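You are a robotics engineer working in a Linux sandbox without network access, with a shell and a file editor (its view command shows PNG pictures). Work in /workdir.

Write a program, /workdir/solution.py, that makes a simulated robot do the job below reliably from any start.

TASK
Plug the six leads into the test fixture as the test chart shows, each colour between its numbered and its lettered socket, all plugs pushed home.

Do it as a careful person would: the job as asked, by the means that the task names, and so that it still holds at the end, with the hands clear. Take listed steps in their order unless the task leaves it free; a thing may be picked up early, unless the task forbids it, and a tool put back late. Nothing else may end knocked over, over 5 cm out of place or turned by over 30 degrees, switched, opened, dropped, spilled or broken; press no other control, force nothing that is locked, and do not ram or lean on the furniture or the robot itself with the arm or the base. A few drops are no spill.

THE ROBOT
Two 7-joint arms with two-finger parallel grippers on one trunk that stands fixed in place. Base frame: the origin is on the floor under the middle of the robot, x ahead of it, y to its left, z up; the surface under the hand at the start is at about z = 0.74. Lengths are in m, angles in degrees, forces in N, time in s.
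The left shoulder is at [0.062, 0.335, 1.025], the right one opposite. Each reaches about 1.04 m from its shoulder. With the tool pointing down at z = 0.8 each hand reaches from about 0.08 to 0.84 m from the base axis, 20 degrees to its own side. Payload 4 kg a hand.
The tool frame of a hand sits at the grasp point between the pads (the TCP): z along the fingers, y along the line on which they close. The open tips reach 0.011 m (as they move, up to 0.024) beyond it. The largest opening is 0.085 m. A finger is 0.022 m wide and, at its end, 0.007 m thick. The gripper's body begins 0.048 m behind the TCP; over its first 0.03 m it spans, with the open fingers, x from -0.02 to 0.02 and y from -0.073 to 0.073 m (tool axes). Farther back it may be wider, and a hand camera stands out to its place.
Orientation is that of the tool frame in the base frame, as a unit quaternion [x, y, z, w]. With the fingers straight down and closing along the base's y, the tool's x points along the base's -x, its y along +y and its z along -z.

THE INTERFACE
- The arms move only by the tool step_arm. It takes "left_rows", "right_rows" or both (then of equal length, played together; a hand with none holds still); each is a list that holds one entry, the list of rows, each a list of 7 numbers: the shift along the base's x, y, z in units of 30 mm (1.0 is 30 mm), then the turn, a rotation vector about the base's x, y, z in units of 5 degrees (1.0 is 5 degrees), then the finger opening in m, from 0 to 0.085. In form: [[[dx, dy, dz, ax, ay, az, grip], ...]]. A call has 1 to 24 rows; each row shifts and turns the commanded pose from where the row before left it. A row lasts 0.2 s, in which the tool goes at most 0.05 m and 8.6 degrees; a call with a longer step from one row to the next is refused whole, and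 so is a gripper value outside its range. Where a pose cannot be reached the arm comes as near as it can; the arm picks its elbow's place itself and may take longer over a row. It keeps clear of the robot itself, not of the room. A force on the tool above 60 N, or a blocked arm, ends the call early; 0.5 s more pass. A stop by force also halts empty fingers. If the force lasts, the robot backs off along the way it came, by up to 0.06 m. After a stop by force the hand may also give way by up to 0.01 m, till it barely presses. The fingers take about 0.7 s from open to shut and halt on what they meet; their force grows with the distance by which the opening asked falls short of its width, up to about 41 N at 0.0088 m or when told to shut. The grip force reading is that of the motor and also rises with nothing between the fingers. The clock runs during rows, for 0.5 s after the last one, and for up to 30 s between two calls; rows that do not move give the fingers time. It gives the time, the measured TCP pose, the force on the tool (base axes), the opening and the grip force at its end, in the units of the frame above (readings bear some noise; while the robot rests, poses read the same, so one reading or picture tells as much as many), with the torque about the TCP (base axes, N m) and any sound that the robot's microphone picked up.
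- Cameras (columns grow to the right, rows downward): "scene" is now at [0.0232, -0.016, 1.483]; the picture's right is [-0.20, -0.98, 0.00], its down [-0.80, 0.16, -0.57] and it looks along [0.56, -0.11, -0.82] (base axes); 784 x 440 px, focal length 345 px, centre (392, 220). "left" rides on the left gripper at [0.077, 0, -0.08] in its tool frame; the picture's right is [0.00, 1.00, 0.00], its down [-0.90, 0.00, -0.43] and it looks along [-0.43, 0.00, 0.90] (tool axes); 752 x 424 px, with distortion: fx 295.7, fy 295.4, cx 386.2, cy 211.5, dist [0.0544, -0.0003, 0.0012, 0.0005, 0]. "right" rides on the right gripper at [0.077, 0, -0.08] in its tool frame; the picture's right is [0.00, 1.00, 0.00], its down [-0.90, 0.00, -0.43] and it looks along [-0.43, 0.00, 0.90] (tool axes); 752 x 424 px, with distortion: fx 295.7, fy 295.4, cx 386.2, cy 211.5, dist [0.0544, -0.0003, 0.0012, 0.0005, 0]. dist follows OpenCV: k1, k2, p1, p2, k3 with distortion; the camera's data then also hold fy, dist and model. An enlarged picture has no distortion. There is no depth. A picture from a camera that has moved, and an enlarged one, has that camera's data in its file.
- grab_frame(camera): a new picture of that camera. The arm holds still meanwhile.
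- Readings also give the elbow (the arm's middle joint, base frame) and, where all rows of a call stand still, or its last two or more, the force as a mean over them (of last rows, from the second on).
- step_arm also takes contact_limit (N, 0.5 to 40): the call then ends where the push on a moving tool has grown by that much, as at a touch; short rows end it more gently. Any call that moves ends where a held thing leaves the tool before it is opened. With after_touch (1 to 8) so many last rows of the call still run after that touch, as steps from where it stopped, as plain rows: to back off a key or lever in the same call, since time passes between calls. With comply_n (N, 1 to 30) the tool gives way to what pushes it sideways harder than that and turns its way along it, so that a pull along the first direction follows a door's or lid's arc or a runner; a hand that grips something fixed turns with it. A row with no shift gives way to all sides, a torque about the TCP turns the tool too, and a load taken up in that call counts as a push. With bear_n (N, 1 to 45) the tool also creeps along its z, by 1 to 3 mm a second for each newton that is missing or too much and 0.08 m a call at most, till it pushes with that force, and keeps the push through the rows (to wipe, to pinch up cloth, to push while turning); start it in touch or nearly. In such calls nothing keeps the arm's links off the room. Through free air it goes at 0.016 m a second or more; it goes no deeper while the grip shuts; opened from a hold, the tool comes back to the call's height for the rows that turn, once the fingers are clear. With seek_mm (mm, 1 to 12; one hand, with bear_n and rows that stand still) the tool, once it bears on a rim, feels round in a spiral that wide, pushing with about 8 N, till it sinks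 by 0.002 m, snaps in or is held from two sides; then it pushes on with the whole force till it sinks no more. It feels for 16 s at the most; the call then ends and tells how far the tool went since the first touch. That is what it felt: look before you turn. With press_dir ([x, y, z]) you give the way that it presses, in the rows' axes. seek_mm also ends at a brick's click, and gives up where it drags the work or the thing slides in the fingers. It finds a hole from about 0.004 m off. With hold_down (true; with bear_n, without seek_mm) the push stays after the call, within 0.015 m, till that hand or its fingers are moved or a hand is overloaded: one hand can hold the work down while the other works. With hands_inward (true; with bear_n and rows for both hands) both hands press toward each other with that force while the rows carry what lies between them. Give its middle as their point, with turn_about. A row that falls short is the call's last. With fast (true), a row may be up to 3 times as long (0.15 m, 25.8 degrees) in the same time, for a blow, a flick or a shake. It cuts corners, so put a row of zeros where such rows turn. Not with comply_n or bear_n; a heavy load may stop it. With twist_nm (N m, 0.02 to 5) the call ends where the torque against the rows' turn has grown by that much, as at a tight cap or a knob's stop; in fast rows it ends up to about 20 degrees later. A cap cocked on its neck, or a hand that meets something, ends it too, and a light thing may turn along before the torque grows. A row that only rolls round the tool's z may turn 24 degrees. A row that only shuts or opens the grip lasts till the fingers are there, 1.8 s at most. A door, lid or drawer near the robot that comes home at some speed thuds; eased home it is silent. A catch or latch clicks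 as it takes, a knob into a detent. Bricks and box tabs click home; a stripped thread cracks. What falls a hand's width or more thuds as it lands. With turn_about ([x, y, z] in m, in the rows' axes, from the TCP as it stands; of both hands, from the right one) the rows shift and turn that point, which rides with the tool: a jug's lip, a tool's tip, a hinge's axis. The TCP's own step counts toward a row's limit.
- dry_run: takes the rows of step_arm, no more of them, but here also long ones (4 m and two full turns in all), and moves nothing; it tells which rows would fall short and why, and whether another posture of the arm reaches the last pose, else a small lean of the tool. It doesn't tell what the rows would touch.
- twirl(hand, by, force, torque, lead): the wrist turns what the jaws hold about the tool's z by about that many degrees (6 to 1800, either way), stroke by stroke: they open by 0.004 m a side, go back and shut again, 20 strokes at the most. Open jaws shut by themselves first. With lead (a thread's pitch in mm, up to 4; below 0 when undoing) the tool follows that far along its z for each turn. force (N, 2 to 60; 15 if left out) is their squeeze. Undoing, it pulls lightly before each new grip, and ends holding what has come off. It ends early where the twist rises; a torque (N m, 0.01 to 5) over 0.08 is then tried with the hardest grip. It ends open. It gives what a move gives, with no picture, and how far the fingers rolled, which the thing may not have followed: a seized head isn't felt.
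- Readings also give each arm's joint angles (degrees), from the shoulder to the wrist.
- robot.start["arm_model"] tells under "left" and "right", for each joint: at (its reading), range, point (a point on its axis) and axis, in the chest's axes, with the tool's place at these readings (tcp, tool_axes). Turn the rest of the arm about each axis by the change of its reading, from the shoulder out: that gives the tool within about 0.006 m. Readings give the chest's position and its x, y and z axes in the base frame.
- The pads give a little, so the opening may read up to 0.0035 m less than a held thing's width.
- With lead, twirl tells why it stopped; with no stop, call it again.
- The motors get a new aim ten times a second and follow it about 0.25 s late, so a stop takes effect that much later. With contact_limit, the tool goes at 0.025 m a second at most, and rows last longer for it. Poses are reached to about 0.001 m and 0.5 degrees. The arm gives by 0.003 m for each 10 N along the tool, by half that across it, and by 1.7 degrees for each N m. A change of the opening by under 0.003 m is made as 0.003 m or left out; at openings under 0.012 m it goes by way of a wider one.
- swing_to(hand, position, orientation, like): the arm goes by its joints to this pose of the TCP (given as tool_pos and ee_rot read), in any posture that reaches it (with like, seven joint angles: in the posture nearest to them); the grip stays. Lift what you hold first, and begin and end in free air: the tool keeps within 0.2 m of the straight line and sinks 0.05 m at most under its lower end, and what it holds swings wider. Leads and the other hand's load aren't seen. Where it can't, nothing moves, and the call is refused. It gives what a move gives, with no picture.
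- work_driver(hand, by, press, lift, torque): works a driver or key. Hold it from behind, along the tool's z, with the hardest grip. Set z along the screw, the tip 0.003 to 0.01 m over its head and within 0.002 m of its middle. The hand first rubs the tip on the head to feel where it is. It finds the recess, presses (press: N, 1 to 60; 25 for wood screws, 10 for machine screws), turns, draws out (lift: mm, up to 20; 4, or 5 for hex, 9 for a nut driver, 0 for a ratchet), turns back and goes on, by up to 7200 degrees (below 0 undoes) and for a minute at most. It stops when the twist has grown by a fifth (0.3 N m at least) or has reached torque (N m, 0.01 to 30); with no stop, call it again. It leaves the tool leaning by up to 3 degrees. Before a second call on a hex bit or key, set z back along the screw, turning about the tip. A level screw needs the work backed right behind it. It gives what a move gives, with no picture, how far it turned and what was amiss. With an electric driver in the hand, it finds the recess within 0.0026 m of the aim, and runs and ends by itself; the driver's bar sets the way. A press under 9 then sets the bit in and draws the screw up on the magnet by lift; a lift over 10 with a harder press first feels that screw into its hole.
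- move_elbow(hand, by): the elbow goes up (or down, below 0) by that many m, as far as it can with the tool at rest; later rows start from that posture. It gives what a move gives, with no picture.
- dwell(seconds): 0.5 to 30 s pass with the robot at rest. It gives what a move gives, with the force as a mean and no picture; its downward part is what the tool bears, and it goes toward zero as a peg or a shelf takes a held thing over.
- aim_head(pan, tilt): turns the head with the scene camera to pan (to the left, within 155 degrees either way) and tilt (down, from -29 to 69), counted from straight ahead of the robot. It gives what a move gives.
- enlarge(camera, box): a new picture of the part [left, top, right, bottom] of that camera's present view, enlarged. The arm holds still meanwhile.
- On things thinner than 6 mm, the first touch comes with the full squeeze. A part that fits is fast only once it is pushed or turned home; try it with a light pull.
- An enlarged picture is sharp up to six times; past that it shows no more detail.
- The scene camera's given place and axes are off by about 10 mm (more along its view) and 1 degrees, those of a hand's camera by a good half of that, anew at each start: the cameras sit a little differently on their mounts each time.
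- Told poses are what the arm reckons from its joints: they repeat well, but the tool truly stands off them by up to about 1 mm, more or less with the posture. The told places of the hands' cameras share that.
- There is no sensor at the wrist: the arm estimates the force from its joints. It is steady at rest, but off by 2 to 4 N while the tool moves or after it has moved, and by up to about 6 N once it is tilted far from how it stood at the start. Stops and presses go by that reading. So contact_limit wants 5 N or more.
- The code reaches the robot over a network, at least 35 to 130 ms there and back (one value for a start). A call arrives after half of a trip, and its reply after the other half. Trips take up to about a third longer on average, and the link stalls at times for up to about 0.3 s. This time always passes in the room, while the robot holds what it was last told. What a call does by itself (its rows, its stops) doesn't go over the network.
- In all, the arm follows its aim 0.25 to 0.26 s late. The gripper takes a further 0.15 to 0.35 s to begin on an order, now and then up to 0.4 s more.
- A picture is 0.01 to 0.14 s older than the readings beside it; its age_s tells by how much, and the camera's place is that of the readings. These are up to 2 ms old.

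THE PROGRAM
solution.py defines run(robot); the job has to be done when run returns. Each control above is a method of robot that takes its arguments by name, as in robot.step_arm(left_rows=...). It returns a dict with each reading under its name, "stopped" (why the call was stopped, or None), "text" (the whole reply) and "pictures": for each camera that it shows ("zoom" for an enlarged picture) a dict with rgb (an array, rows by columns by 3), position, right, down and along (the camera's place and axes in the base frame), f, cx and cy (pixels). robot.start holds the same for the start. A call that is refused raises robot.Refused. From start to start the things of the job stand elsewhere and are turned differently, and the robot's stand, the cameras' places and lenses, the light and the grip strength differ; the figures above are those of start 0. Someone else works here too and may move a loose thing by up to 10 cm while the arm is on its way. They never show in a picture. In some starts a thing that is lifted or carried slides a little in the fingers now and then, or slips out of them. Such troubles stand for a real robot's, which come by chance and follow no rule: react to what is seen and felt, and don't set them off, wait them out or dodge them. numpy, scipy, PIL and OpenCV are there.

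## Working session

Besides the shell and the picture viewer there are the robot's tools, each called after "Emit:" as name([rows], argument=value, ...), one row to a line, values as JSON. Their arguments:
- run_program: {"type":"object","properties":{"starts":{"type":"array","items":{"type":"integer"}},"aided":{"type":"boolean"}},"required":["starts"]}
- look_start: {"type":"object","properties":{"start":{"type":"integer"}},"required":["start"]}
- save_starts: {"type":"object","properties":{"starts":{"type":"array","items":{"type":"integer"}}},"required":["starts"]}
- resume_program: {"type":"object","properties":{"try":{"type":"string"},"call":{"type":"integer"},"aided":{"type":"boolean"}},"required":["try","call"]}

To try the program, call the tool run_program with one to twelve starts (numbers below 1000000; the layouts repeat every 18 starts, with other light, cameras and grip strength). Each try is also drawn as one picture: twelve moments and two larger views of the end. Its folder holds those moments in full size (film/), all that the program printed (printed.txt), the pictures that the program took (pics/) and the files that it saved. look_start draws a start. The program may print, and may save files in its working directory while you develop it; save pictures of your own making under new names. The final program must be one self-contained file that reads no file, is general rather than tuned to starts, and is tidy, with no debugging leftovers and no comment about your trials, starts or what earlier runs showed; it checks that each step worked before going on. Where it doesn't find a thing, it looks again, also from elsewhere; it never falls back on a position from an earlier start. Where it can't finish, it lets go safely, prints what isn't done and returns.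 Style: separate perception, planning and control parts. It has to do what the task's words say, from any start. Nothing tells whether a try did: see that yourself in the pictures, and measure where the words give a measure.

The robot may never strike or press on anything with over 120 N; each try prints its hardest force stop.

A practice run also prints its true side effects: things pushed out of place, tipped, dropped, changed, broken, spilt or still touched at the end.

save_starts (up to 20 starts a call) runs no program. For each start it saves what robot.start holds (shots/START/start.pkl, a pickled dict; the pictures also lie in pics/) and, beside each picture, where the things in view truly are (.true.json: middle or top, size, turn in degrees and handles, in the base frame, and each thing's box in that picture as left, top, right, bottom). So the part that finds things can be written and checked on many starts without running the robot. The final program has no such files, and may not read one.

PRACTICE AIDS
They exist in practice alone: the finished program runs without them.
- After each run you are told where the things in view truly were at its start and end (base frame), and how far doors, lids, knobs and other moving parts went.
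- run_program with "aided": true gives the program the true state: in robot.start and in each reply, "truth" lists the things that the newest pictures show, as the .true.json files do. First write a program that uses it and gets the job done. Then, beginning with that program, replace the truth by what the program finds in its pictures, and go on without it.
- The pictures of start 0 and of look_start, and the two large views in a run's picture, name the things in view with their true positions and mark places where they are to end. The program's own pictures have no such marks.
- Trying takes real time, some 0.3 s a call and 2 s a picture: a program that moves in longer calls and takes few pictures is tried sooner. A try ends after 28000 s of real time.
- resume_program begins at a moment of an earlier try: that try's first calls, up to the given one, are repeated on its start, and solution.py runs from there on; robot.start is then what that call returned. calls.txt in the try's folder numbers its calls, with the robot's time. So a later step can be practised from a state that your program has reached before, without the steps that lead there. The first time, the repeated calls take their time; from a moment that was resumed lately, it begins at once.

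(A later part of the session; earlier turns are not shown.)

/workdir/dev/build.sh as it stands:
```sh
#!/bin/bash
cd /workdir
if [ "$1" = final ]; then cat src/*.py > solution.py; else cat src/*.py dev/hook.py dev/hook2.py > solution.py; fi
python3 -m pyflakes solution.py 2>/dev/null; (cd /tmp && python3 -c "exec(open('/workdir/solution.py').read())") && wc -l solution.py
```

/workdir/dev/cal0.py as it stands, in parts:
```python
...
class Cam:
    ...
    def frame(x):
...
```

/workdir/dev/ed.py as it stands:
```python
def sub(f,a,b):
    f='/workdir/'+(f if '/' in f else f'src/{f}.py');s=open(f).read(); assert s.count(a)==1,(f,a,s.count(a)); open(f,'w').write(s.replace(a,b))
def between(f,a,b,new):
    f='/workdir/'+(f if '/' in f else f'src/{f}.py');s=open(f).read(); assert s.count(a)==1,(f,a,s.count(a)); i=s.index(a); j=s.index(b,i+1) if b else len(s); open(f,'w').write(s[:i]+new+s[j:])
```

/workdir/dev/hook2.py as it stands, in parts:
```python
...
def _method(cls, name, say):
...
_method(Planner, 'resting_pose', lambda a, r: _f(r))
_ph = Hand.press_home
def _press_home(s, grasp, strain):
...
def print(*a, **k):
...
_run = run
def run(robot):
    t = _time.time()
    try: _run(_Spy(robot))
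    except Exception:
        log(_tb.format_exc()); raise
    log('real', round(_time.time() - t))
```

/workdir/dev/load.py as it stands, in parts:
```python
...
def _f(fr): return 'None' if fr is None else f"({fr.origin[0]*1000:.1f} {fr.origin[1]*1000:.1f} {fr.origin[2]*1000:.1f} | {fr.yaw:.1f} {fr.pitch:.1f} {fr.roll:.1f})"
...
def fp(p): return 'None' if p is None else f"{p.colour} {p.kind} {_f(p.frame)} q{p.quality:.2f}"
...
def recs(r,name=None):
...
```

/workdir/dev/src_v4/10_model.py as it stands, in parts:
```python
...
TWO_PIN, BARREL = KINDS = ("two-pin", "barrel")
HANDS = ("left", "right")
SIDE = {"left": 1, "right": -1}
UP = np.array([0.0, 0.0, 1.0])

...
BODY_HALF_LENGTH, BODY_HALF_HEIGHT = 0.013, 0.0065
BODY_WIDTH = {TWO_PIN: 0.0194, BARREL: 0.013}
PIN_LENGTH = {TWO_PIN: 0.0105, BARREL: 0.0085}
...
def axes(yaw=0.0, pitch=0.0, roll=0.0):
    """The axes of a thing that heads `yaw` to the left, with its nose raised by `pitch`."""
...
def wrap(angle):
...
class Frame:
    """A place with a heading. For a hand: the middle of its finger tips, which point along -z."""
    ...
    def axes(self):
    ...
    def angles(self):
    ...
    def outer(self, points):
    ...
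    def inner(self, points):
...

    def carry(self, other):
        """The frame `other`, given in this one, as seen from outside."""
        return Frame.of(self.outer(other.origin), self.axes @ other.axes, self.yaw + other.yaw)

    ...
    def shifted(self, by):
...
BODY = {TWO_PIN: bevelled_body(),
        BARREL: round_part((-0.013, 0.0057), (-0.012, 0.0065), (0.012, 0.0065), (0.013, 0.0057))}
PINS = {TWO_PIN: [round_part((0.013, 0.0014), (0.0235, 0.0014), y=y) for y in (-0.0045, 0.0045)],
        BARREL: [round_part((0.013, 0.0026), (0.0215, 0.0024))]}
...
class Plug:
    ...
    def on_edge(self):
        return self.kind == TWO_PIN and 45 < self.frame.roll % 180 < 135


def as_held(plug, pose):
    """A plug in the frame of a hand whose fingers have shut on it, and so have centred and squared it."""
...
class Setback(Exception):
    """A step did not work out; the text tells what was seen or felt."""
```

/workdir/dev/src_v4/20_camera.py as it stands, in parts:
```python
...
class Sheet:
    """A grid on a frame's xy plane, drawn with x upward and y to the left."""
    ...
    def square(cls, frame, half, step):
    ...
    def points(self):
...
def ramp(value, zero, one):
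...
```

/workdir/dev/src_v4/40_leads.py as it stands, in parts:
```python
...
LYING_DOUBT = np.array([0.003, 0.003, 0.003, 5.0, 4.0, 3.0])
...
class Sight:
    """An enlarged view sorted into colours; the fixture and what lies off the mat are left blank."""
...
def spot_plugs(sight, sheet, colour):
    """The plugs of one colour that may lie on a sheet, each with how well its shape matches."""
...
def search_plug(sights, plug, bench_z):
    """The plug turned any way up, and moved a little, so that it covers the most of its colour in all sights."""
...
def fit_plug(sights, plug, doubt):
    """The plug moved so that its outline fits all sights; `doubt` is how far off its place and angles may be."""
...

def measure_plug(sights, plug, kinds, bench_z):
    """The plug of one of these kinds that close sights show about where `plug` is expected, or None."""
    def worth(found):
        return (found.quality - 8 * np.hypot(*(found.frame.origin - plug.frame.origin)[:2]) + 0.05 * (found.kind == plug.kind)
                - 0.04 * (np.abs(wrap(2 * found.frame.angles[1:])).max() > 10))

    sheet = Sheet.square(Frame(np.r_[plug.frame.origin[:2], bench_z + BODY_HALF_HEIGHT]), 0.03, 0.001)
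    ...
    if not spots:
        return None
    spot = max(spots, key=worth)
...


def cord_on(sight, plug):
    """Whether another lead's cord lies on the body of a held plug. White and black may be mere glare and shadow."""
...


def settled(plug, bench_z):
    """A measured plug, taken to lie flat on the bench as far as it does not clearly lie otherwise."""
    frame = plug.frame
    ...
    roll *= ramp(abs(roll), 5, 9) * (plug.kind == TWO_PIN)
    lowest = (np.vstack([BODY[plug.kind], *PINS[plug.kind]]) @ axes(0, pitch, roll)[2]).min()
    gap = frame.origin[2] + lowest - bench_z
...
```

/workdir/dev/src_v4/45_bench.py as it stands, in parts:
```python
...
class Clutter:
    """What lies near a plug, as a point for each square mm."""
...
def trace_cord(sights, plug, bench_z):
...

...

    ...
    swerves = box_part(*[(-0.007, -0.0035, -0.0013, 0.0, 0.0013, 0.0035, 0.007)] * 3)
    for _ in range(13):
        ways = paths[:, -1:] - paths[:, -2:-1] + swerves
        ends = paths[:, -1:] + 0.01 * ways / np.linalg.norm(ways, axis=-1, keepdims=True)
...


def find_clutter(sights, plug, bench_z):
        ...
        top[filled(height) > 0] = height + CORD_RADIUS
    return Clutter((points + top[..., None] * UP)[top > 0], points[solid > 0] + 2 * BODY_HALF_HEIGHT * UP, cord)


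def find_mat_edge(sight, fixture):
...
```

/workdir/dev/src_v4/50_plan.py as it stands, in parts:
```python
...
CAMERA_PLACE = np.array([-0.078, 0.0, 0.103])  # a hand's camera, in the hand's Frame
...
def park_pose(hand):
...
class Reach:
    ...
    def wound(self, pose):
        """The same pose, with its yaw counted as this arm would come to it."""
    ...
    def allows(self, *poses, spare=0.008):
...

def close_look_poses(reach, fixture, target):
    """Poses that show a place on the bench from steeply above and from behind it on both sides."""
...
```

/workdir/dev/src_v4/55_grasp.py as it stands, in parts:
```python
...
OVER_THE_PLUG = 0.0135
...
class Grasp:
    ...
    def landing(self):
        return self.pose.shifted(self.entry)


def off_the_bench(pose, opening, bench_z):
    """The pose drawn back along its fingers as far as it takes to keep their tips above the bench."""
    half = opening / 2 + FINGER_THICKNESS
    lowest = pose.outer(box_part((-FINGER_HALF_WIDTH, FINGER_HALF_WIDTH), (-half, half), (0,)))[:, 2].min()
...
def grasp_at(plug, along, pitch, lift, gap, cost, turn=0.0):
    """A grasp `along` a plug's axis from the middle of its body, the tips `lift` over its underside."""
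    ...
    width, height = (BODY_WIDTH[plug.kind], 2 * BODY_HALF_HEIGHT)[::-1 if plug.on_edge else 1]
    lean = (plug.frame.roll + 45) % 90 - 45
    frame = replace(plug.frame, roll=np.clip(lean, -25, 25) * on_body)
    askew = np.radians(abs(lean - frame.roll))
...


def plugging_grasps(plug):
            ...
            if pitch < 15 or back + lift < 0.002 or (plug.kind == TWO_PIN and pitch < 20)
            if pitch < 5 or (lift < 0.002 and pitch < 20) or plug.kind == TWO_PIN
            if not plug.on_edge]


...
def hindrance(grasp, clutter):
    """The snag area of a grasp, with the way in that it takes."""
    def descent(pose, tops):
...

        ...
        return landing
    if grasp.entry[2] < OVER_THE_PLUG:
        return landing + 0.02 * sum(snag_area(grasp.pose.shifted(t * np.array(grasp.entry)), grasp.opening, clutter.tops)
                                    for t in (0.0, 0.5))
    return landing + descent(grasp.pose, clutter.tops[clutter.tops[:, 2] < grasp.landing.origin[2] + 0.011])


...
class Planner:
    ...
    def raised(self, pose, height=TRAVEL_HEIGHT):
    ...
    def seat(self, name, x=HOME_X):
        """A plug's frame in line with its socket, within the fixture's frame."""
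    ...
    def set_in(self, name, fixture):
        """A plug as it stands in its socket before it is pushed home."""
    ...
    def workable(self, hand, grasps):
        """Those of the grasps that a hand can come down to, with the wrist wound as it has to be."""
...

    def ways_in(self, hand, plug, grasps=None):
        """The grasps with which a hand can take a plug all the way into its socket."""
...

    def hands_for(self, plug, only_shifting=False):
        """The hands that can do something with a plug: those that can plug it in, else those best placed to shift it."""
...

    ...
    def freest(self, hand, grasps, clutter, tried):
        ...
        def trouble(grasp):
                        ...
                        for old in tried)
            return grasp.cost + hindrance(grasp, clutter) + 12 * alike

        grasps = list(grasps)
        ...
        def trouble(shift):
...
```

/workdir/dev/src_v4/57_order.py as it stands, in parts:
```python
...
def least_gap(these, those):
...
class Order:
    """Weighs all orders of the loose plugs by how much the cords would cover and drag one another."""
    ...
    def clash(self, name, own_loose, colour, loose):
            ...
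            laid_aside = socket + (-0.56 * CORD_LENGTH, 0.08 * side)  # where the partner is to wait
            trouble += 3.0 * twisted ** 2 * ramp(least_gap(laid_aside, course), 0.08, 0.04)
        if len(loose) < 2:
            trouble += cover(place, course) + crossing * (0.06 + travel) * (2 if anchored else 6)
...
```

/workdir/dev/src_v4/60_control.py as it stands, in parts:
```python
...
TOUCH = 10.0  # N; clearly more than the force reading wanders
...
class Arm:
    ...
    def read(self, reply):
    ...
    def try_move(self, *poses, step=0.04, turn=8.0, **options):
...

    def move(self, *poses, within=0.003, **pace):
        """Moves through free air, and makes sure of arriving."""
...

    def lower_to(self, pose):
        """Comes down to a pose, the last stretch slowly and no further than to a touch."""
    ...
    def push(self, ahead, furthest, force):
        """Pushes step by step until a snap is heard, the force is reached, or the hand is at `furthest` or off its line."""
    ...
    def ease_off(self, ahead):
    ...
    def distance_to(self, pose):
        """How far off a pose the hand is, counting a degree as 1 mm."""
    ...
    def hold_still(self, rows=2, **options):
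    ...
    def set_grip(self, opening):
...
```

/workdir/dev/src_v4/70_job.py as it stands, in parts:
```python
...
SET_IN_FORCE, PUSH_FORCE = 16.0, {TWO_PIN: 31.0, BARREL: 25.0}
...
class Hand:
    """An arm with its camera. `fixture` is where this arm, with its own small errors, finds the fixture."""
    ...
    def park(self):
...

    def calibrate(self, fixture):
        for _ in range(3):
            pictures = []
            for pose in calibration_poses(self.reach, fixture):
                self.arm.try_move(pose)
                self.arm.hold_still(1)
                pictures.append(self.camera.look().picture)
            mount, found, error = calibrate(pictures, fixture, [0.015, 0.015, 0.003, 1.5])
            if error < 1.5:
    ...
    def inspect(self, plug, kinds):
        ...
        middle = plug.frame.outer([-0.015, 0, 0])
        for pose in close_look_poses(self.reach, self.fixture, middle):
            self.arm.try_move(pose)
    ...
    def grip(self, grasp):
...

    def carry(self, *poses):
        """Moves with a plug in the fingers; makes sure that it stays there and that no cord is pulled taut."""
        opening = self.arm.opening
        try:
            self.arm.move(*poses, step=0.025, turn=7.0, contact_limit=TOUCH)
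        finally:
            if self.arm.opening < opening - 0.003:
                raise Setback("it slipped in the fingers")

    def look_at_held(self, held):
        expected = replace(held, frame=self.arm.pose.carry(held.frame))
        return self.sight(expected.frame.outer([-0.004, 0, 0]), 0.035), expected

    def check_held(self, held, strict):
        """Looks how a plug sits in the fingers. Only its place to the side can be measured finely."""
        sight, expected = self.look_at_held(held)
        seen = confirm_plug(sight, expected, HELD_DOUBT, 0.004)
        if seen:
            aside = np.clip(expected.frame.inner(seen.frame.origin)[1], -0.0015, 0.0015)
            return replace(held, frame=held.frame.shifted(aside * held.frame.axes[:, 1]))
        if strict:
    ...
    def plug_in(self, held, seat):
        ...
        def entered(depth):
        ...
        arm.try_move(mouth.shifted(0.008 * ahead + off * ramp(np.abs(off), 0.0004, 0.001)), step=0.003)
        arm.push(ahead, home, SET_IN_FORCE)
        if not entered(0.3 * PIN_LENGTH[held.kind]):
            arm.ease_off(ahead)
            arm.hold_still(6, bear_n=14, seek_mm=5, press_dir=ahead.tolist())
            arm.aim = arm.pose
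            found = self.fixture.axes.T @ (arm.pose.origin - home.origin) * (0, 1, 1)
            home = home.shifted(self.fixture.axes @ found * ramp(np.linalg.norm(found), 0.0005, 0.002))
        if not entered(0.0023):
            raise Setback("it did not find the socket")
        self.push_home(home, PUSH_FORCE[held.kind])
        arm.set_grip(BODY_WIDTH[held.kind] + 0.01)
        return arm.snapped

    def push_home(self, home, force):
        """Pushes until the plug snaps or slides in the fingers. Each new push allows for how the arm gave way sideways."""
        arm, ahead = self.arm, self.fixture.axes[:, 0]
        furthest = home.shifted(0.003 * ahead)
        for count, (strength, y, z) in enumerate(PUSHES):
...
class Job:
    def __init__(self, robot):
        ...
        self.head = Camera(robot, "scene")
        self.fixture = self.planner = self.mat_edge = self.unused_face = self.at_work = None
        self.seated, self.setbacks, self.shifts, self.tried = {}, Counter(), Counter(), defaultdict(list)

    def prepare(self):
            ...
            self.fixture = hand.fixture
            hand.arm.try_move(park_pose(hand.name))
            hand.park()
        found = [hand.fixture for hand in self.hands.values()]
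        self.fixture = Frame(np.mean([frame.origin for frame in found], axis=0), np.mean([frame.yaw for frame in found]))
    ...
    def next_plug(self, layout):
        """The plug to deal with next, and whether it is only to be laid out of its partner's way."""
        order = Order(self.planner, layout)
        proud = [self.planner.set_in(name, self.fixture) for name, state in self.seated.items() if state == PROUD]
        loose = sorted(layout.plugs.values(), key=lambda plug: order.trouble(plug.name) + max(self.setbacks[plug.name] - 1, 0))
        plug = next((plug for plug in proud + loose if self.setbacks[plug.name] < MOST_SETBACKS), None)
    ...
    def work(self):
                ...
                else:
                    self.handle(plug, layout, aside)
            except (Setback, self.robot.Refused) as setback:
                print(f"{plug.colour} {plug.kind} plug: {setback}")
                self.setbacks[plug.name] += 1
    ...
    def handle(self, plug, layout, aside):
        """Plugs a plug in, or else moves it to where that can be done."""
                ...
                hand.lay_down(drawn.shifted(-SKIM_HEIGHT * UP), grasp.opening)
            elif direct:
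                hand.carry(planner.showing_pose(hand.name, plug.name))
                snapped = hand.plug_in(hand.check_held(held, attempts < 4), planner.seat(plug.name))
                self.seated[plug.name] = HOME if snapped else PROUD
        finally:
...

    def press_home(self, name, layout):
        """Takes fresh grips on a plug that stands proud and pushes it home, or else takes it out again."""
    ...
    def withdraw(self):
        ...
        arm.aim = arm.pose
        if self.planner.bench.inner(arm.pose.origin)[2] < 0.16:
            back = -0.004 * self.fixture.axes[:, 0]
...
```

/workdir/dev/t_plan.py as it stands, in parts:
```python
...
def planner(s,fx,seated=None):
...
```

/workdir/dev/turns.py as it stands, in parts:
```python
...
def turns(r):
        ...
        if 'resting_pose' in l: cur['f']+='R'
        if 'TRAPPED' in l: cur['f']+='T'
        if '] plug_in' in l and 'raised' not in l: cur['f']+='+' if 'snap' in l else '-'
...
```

View /workdir/dev/b.png

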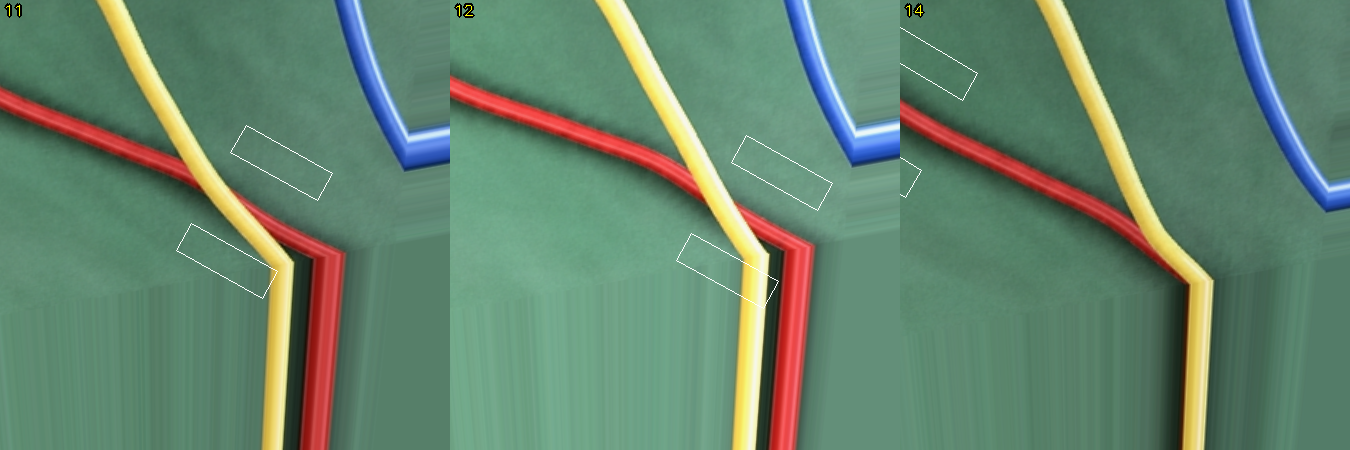

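```bash
cd /workdir
cat > /tmp/e.py <<'E'
exec(open('/workdir/dev/ed.py').read())
# model
sub('10_model','''SIDE = {"left": 1, "right": -1}
''','''SIDE, OTHER = {"left": 1, "right": -1}, {"left": "right", "right": "left"}
''')
sub('10_model','''        return self.kind == TWO_PIN and 45 < self.frame.roll % 180 < 135
''','''        """Whether it is rolled so far that fingers from above would shut on its broad sides."""
        return self.kind == TWO_PIN and 35 < self.frame.roll % 180 < 145
''')
# perception
between('40_leads','''def measure_plug(''','''def cord_on''','''def gap_under(plug, bench_z):
    return plug.frame.outer(np.vstack([BODY[plug.kind], *PINS[plug.kind]]))[:, 2].min() - bench_z


def measure_plug(sights, plug, kinds, bench_z):
    """The plug of one of these kinds that close sights show about where `plug` is expected, or None."""
    def worth(found):
        return (found.quality - 8 * np.hypot(*(found.frame.origin - plug.frame.origin)[:2]) + 0.05 * (found.kind == plug.kind)
                - 0.04 * (np.abs(wrap(2 * found.frame.angles[1:])).max() > 10) - 0.1 * ramp(gap_under(found, bench_z), 0.001, 0.004))

    sheet = Sheet.square(Frame(np.r_[plug.frame.origin[:2], bench_z + BODY_HALF_HEIGHT]), 0.03, 0.001)
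    spots = [spot for sight in sights[:2] for spot in spot_plugs(sight, sheet, plug.colour) if spot.kind in kinds]
    if not spots:
        return None
    spot = max(spots, key=worth)
    found = fit_plug(sights, spot, LYING_DOUBT)
    if found.quality < 0.88 or found.kind != plug.kind or gap_under(found, bench_z) > 0.0015:
        turned = [fit_plug(sights, search_plug(sights, replace(spot, kind=kind), bench_z), LYING_DOUBT) for kind in kinds]
        found = max(found, *turned, key=worth)
    return settled(found, bench_z) if found.quality > 0.3 else None


''')
between('40_leads','''    lowest = (np.vstack([BODY[plug.kind], *PINS[plug.kind]]) @ axes(0, pitch''',None,'''    plug = replace(plug, frame=Frame(frame.origin, frame.yaw, pitch, roll))
    gap = gap_under(plug, bench_z)
    return replace(plug, frame=plug.frame.shifted(-gap * ramp(gap, 0.003, 0.0015) * UP))
''')
sub('45_bench','''    for _ in range(13):
        ways''','''    for _ in range(9):
        ways''')
sub('45_bench','''    return Clutter((points + top[..., None] * UP)[top > 0], points[solid > 0] + 2 * BODY_HALF_HEIGHT * UP, cord)
''','''    return Clutter((points + top[..., None] * UP)[top > 0], points[solid > 0] + 2 * BODY_HALF_HEIGHT * UP,
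                   [frame for frame in cord if np.linalg.norm(frame.origin - plug.frame.origin) < 0.078])
''')
# views
between('50_plan','def close_look_poses',None,'''def close_look_poses(reach, fixture, target, turn=0.0):
    """Poses that show a place on the bench from steeply above and from behind it on both sides.

    They are turned round the place by `turn` if there is room for that.
    """
    poses, heading = [], fixture.yaw + turn
    for offset, pitch in [((-0.05, 0.0, 0.24), 3.0), ((-0.11, 0.06, 0.19), 10.0), ((-0.11, -0.06, 0.19), 10.0)]:
        for back, yaw in product(sorted(np.arange(-0.12, 0.13, 0.02), key=abs), (10.0, 30.0)):
            yaw = heading + reach.side * yaw
            camera = target + axes(heading) @ (np.array(offset) + back * np.array([-0.7, 0.7 * reach.side, 0.0]))
            pose = Frame(camera - axes(yaw, pitch + 100 * back) @ CAMERA_PLACE, yaw, pitch + 100 * back)
            if reach.allows(pose) and not (turn and (fixture.inner(pose.origin)[0] > -0.06 or abs(back) > 0.07)):
                poses.append(pose)
                break
    return close_look_poses(reach, fixture, target) if turn and len(poses) < 3 else poses


def turn_along(reach, fixture, plug):
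    """By how much to turn the close looks so that they go along a plug, as the fingers will."""
    turn = (reach.side * (plug.frame.yaw - fixture.yaw) + 45) % 180 - 45
    return reach.side * min(turn - 10, 100) * (turn > 35)
''')
sub('70_job','''        for pose in close_look_poses(self.reach, self.fixture, middle):''','''        for pose in close_look_poses(self.reach, self.fixture, middle, turn_along(self.reach, self.fixture, plug)):''')
# grasps
sub('55_grasp','''    lean = (plug.frame.roll + 45) % 90 - 45
''','''    lean = wrap(2 * plug.frame.roll - 180 * plug.on_edge) / 2
''')
sub('55_grasp','''            if pitch < 5 or (lift < 0.002 and pitch < 20) or plug.kind == TWO_PIN
            if not plug.on_edge]
''','''            if pitch < 5 or (lift < 0.002 and pitch < 20) or plug.kind == TWO_PIN]


def giving_grasps(plug):
    """Grasps on the front of a plug that stands on its edge; they leave the rest of it for the other hand."""
    return [grasp_at(plug, 0.014, pitch, lift, gap, 1000 * (abs(lift - 0.002) - gap), turn)
            for (pitch, turn), lift, gap in product([(-10, 0), (10, 180)], (0.002, 0.005), (0.005, 0.0025))]
''')
sub('55_grasp','''        return self.pose.shifted(self.entry)
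''','''        return self.pose.shifted(self.entry)

    @property
    def ploughs(self):
        return 0 < self.entry[2] < OVER_THE_PLUG
''')
between('55_grasp','''    if grasp.entry[2] < OVER_THE_PLUG:''','''    return landing + descent(grasp.pose''','''    if grasp.ploughs:
        return landing + 0.025 * sum(descent(grasp.pose.shifted(t * np.array(grasp.entry)), clutter.tops) for t in (0.0, 0.5))
''')
sub('55_grasp','''            return grasp.cost + hindrance(grasp, clutter) + 12 * alike
''','''            ploughs_again = grasp.ploughs and any(old.ploughs for old in tried[-2:])
            return grasp.cost + hindrance(grasp, clutter) + 12 * alike + 100 * ploughs_again
''')
between('55_grasp','''    def ways_in(''','''    def hands_for''','''    def meeting(self, hand):
        """Where a plug changes hands: its frame as if it lay flat in this hand, which leans to its own side."""
        return self.bench.carry(Frame(np.array([-0.13, 0.0, 0.15]), roll=-45.0 * SIDE[hand]))

    def giving_pose(self, hand, held):
        return self.reach[hand].wound(self.meeting(hand).carry(replace(held.frame, roll=0.0).inverse))

    def taking_grasp(self, hand, name):
        return grasp_at(Plug(*name, self.meeting(hand)), -0.007, 12, 0.0, 0.007, 0.0)

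    def ways_in(self, hand, plug, grasps=None):
        """The grasps with which a hand can take a plug to its socket or, if it stands on its edge, to the other hand."""
        if plug.on_edge and not any(self.ways_in(OTHER[hand], self.set_in(plug.name, self.fixture))):
            return
        for grasp in self.workable(hand, grasps or (giving_grasps if plug.on_edge else plugging_grasps)(plug)):
            held = as_held(plug, grasp.pose)
            home = self.fixture.carry(self.seat(plug.name)).carry(held.frame.inverse)
            goals = [self.giving_pose(hand, held)] if plug.on_edge else [home.shifted(0.02 * self.fixture.axes[:, 0]), self.raised(home)]
            if abs(grasp.pose.yaw - goals[0].yaw) < 185 and self.reach[hand].allows(*goals):
                yield grasp

''')
sub('57_order','''            trouble += 3.0 * twisted ** 2 * ramp(least_gap(laid_aside, course), 0.08, 0.04)
''','''            trouble += twisted ** 2 * (0.2 + 3.0 * ramp(least_gap(laid_aside, course), 0.08, 0.04))
''')
# control
between('60_control','''    def move(self''','''    def lower_to''','''    def gets_to(self, *poses, **pace):
        """Moves, and tells whether the hand has really arrived."""
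        if self.try_move(*poses, **pace) and self.distance_to(poses[-1]) > 0.003:
            self.aim = self.pose
            self.try_move(poses[-1], step=0.01)
        return self.distance_to(poses[-1]) < 0.006

    def move(self, *poses, **pace):
        if not self.gets_to(*poses, **pace):
            raise Setback(f"the {self.hand} hand did not get where it was sent")

''')
between('70_job','''    def carry(self''','''    def look_at_held''','''    def carry(self, *poses):
        """Moves gently; makes sure that a held plug stays in the fingers and that no cord is pulled taut."""
        opening = self.arm.opening
        for _ in range(2):
            arrived = self.arm.gets_to(*poses, step=0.025, turn=7.0, contact_limit=TOUCH)
            if self.arm.opening < opening - 0.003:
                raise Setback("it slipped in the fingers")
            if arrived:
                return
            self.give_slack()
        raise Setback(f"something holds the {self.name} hand back")

    def give_slack(self):
        """Moves toward the middle of the sockets, which slackens any plugged-in cord that clings to a finger."""
        way = (np.array([-0.07, 0.0, 0.0]) - self.fixture.inner(self.arm.pose.origin)) * (1, 1, 0)
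        if way[0] > 0.01:
            way *= min(1.0, 0.05 / np.linalg.norm(way))
            self.arm.try_move(self.arm.pose.shifted(self.fixture.axes @ way), step=0.012, contact_limit=TOUCH)

''')
between('70_job','''        arm.push(ahead, home, SET_IN_FORCE)''','''        arm.set_grip(BODY_WIDTH[held.kind] + 0.01)''','''        arm.push(ahead, home, SET_IN_FORCE)
        lines = [home]
        if not entered(0.3 * PIN_LENGTH[held.kind]):
            arm.ease_off(ahead)
            arm.hold_still(6, bear_n=14, seek_mm=5, press_dir=ahead.tolist())
            arm.aim = arm.pose
            aside = self.fixture.axes @ (self.fixture.axes.T @ (arm.pose.origin - home.origin) * (0, 1, 1))
            lines.append(home.shifted(aside))
            if not entered(0.0023):
                raise Setback("it did not find the socket")
            if not arm.snapped:
                arm.try_move(arm.pose.shifted(-aside), step=0.002)
        for line in lines:
            if not arm.snapped and not entered(PIN_LENGTH[held.kind] + 0.002):
                self.push_home(line, PUSH_FORCE[held.kind])
        arm.ease_off(ahead)
''')
# job
sub('70_job','''self.unused_face = self.at_work = None
''','''self.unused_face = self.at_work = self.just_freed = None
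''')
sub('70_job','''        order = Order(self.planner, layout)
''','''        def rank(plug):
            return order.trouble(plug.name) + 0.5 * max(self.setbacks[plug.name] - 1, 0) - 1.5 * (plug.name == self.just_freed)

        order = Order(self.planner, layout)
''')
sub('70_job','''key=lambda plug: order.trouble(plug.name) + max(self.setbacks[plug.name] - 1, 0))''','''key=rank)''')
sub('70_job','''                return
            try:
''','''                return
            self.just_freed = None
            try:
''')
sub('70_job','''                    self.handle(plug, layout, aside)
''','''                    self.handle(plug, layout, aside)
                    self.just_freed = None if aside else plug.name
''')
sub('70_job','''            elif direct:
                hand.carry(planner.showing''','''            elif direct:
                if held.on_edge:
                    hand, held, grasp = self.hand_over(hand, held)
                hand.carry(planner.showing''')
sub('70_job','''    def press_home(self, name, layout):''','''    def hand_over(self, giver, held):
        """Passes a plug that is held on edge to the other hand, in which it lies flat. Gives that hand, plug and grasp."""
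        taker = self.hands[OTHER[giver.name]]
        grasp = self.planner.taking_grasp(taker.name, held.name)
        standby = grasp.pose.shifted(0.1 * grasp.pose.axes[:, 2])
        giver.carry(self.planner.giving_pose(giver.name, held))
        taker.arm.set_grip(grasp.opening)
        leaving = taker
        try:
            taker.arm.move(standby)
            taker.arm.move(grasp.pose, step=0.01, contact_limit=TOUCH)
            offered = giver.arm.pose.carry(held.frame)
            held = as_held(replace(held, frame=replace(offered, roll=0.0)), taker.arm.pose)
            taker.grip(grasp)
            giver.arm.set_grip(giver.arm.opening + 0.008)
            self.at_work, leaving = taker, giver
        finally:
            leaving.arm.try_move(leaving.arm.pose.shifted(0.1 * leaving.arm.pose.axes[:, 2]), step=0.02)
            leaving.retire()
        return taker, held, grasp

    def press_home(self, name, layout):''')
sub('70_job','''    def calibrate(self, fixture):''','''    def retire(self):
        self.arm.try_move(park_pose(self.name), step=0.046, turn=8.4)
        self.park()

    def calibrate(self, fixture):''')
sub('70_job','''            hand.arm.try_move(park_pose(hand.name))
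            hand.park()
''','''            hand.retire()
''')
between('70_job','''        if self.planner.bench.inner(arm.pose.origin)[2] < 0.16:''','''

def run(''','''        for _ in range(3):
            if self.planner.bench.inner(arm.pose.origin)[2] < 0.18:
                back = -0.004 * self.fixture.axes[:, 0] * (self.fixture.inner(arm.pose.origin)[0] > -0.08)
                with suppress(Setback):
                    hand.carry(arm.pose.shifted(0.02 * UP + back), self.planner.raised(arm.pose.shifted(4 * back), 0.2))
        hand.retire()
''')
sub('dev/hook2.py','''_ph = Hand.press_home''','''_method(Job, 'hand_over', lambda a, r: f'{r[0].name} {_f(r[1].frame)} {r[0].arm.opening*1000:.1f}')
_method(Hand, 'give_slack', lambda a, r: 'SLACK')
_ph = Hand.press_home''')
sub('dev/turns.py','''        if 'TRAPPED' in l''','''        if '] hand_over' in l: cur['f']+='H'
        if 'SLACK' in l: cur['f']+='~'
        if 'first touch' in l: cur['f']+='k'
        if 'TRAPPED' in l''')
E
python3 /tmp/e.py && dev/build.sh
cat > dev/t_meas.py <<'E'
exec(open('/workdir/dev/load.py').read())
# re-measure recorded plugs; prints those that differ
for run in sys.argv[1:]:
    fx=next(recs(run,'layout'))[2][1];n=0
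    for _,c,((S,p,kinds,bz),_,old),tr in recs(run,'measure_plug'):
        if old is not None and old.quality>=0.88 and old.frame.origin[2]-bz<0.0066: continue
        new=measure_plug([Sight(x.view,fx) for x in S],p,kinds,bz);n+=1
        if (old is None)!=(new is None) or (old and (np.linalg.norm(old.frame.origin-new.frame.origin)>0.0005 or np.abs(old.frame.angles-new.frame.angles).max()>3)): print(run,c,fp(old),'->',fp(new),flush=True)
    print(run,n,'checked')
E
cd dev; (python3 t_meas.py 016_start7 016_start1 016_start3 016_start9 > /tmp/m1.txt &  python3 t_meas.py 016_start5 016_start6 016_start11 016_start14 > /tmp/m2.txt; wait); cat /tmp/m1.txt /tmp/m2.txt
```

```text
2106 solution.py
016_start7 650 blue two-pin (408.8 -66.2 751.4 | 107.6 -0.0 0.0) q0.96 -> blue two-pin (408.9 -66.2 750.4 | 107.2 -0.0 -48.5) q0.96
016_start7 697 blue two-pin (412.7 -60.1 751.0 | 103.0 -0.0 0.0) q0.96 -> blue two-pin (412.8 -60.1 750.4 | 102.3 -0.0 -47.1) q0.96
016_start7 791 blue two-pin (421.1 -49.6 751.3 | 95.4 -0.0 0.0) q0.96 -> blue two-pin (421.2 -49.6 750.5 | 94.7 -0.5 -47.7) q0.96
016_start7 16 checked
016_start1 3 checked
016_start3 4 checked
016_start9 4 checked
016_start5 15 checked
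016_start6 6 checked
016_start11 2 checked
016_start14 3 checked
```

```bash
cd /workdir; ls; ls dev dev/src* src; wc -l src/*
```

```text
dev
pics
runs
shots
solution.py
src
start0
dev:
a.png
b.png
base.py
build.sh
cal0.py
cal1.py
collect.py
ed.py
ent.py
faces.pkl
gv.py
hook.py
hook2.py
init.pkl
init.py
init_m.py
initp.pkl
ins.py
ins2.py
load.py
look.py
m1.png
m2.png
m3.png
mont.py
old.py
r8.pkl
s10.png
s11.png
s5.png
s7.png
src_v1
src_v2
src_v3
src_v4
surv.py
surv0.py
survm.py
t_chart.py
t_clut.py
t_conf.py
t_cov.py
t_face.py
t_fit.py
t_fix.py
t_free.py
t_gb.py
t_hue.py
t_meas.py
t_order.py
t_plan.py
t_re.py
t_search.py
t_sh.py
t_spot.py
t_stage.py
t_surv.py
trap.py
turns.py
unseen.pkl
unseen.py
unseen_v.py
v1.py
v2.py
v3.py
v4.py
v5.py
v6.py
v7.py
x0.npy
x_hook.py
x_push.py
x_reach.py

dev/src_v1:
10_model.py
20_camera.py
30_chart.py
40_leads.py
45_bench.py
50_plan.py
55_grasp.py
60_control.py
70_job.py

dev/src_v2:
10_model.py
20_camera.py
30_chart.py
40_leads.py
45_bench.py
50_plan.py
55_grasp.py
60_control.py
70_job.py

dev/src_v3:
10_model.py
20_camera.py
30_chart.py
40_leads.py
45_bench.py
50_plan.py
55_grasp.py
57_order.py
60_control.py
70_job.py

dev/src_v4:
10_model.py
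20_camera.py
30_chart.py
40_leads.py
45_bench.py
50_plan.py
55_grasp.py
57_order.py
60_control.py
70_job.py

src:
10_model.py
20_camera.py
30_chart.py
40_leads.py
45_bench.py
50_plan.py
55_grasp.py
57_order.py
60_control.py
70_job.py
   164 src/10_model.py
   202 src/20_camera.py
   106 src/30_chart.py
   278 src/40_leads.py
   140 src/45_bench.py
    89 src/50_plan.py
   310 src/55_grasp.py
    83 src/57_order.py
   163 src/60_control.py
   449 src/70_job.py
  1984 total
```

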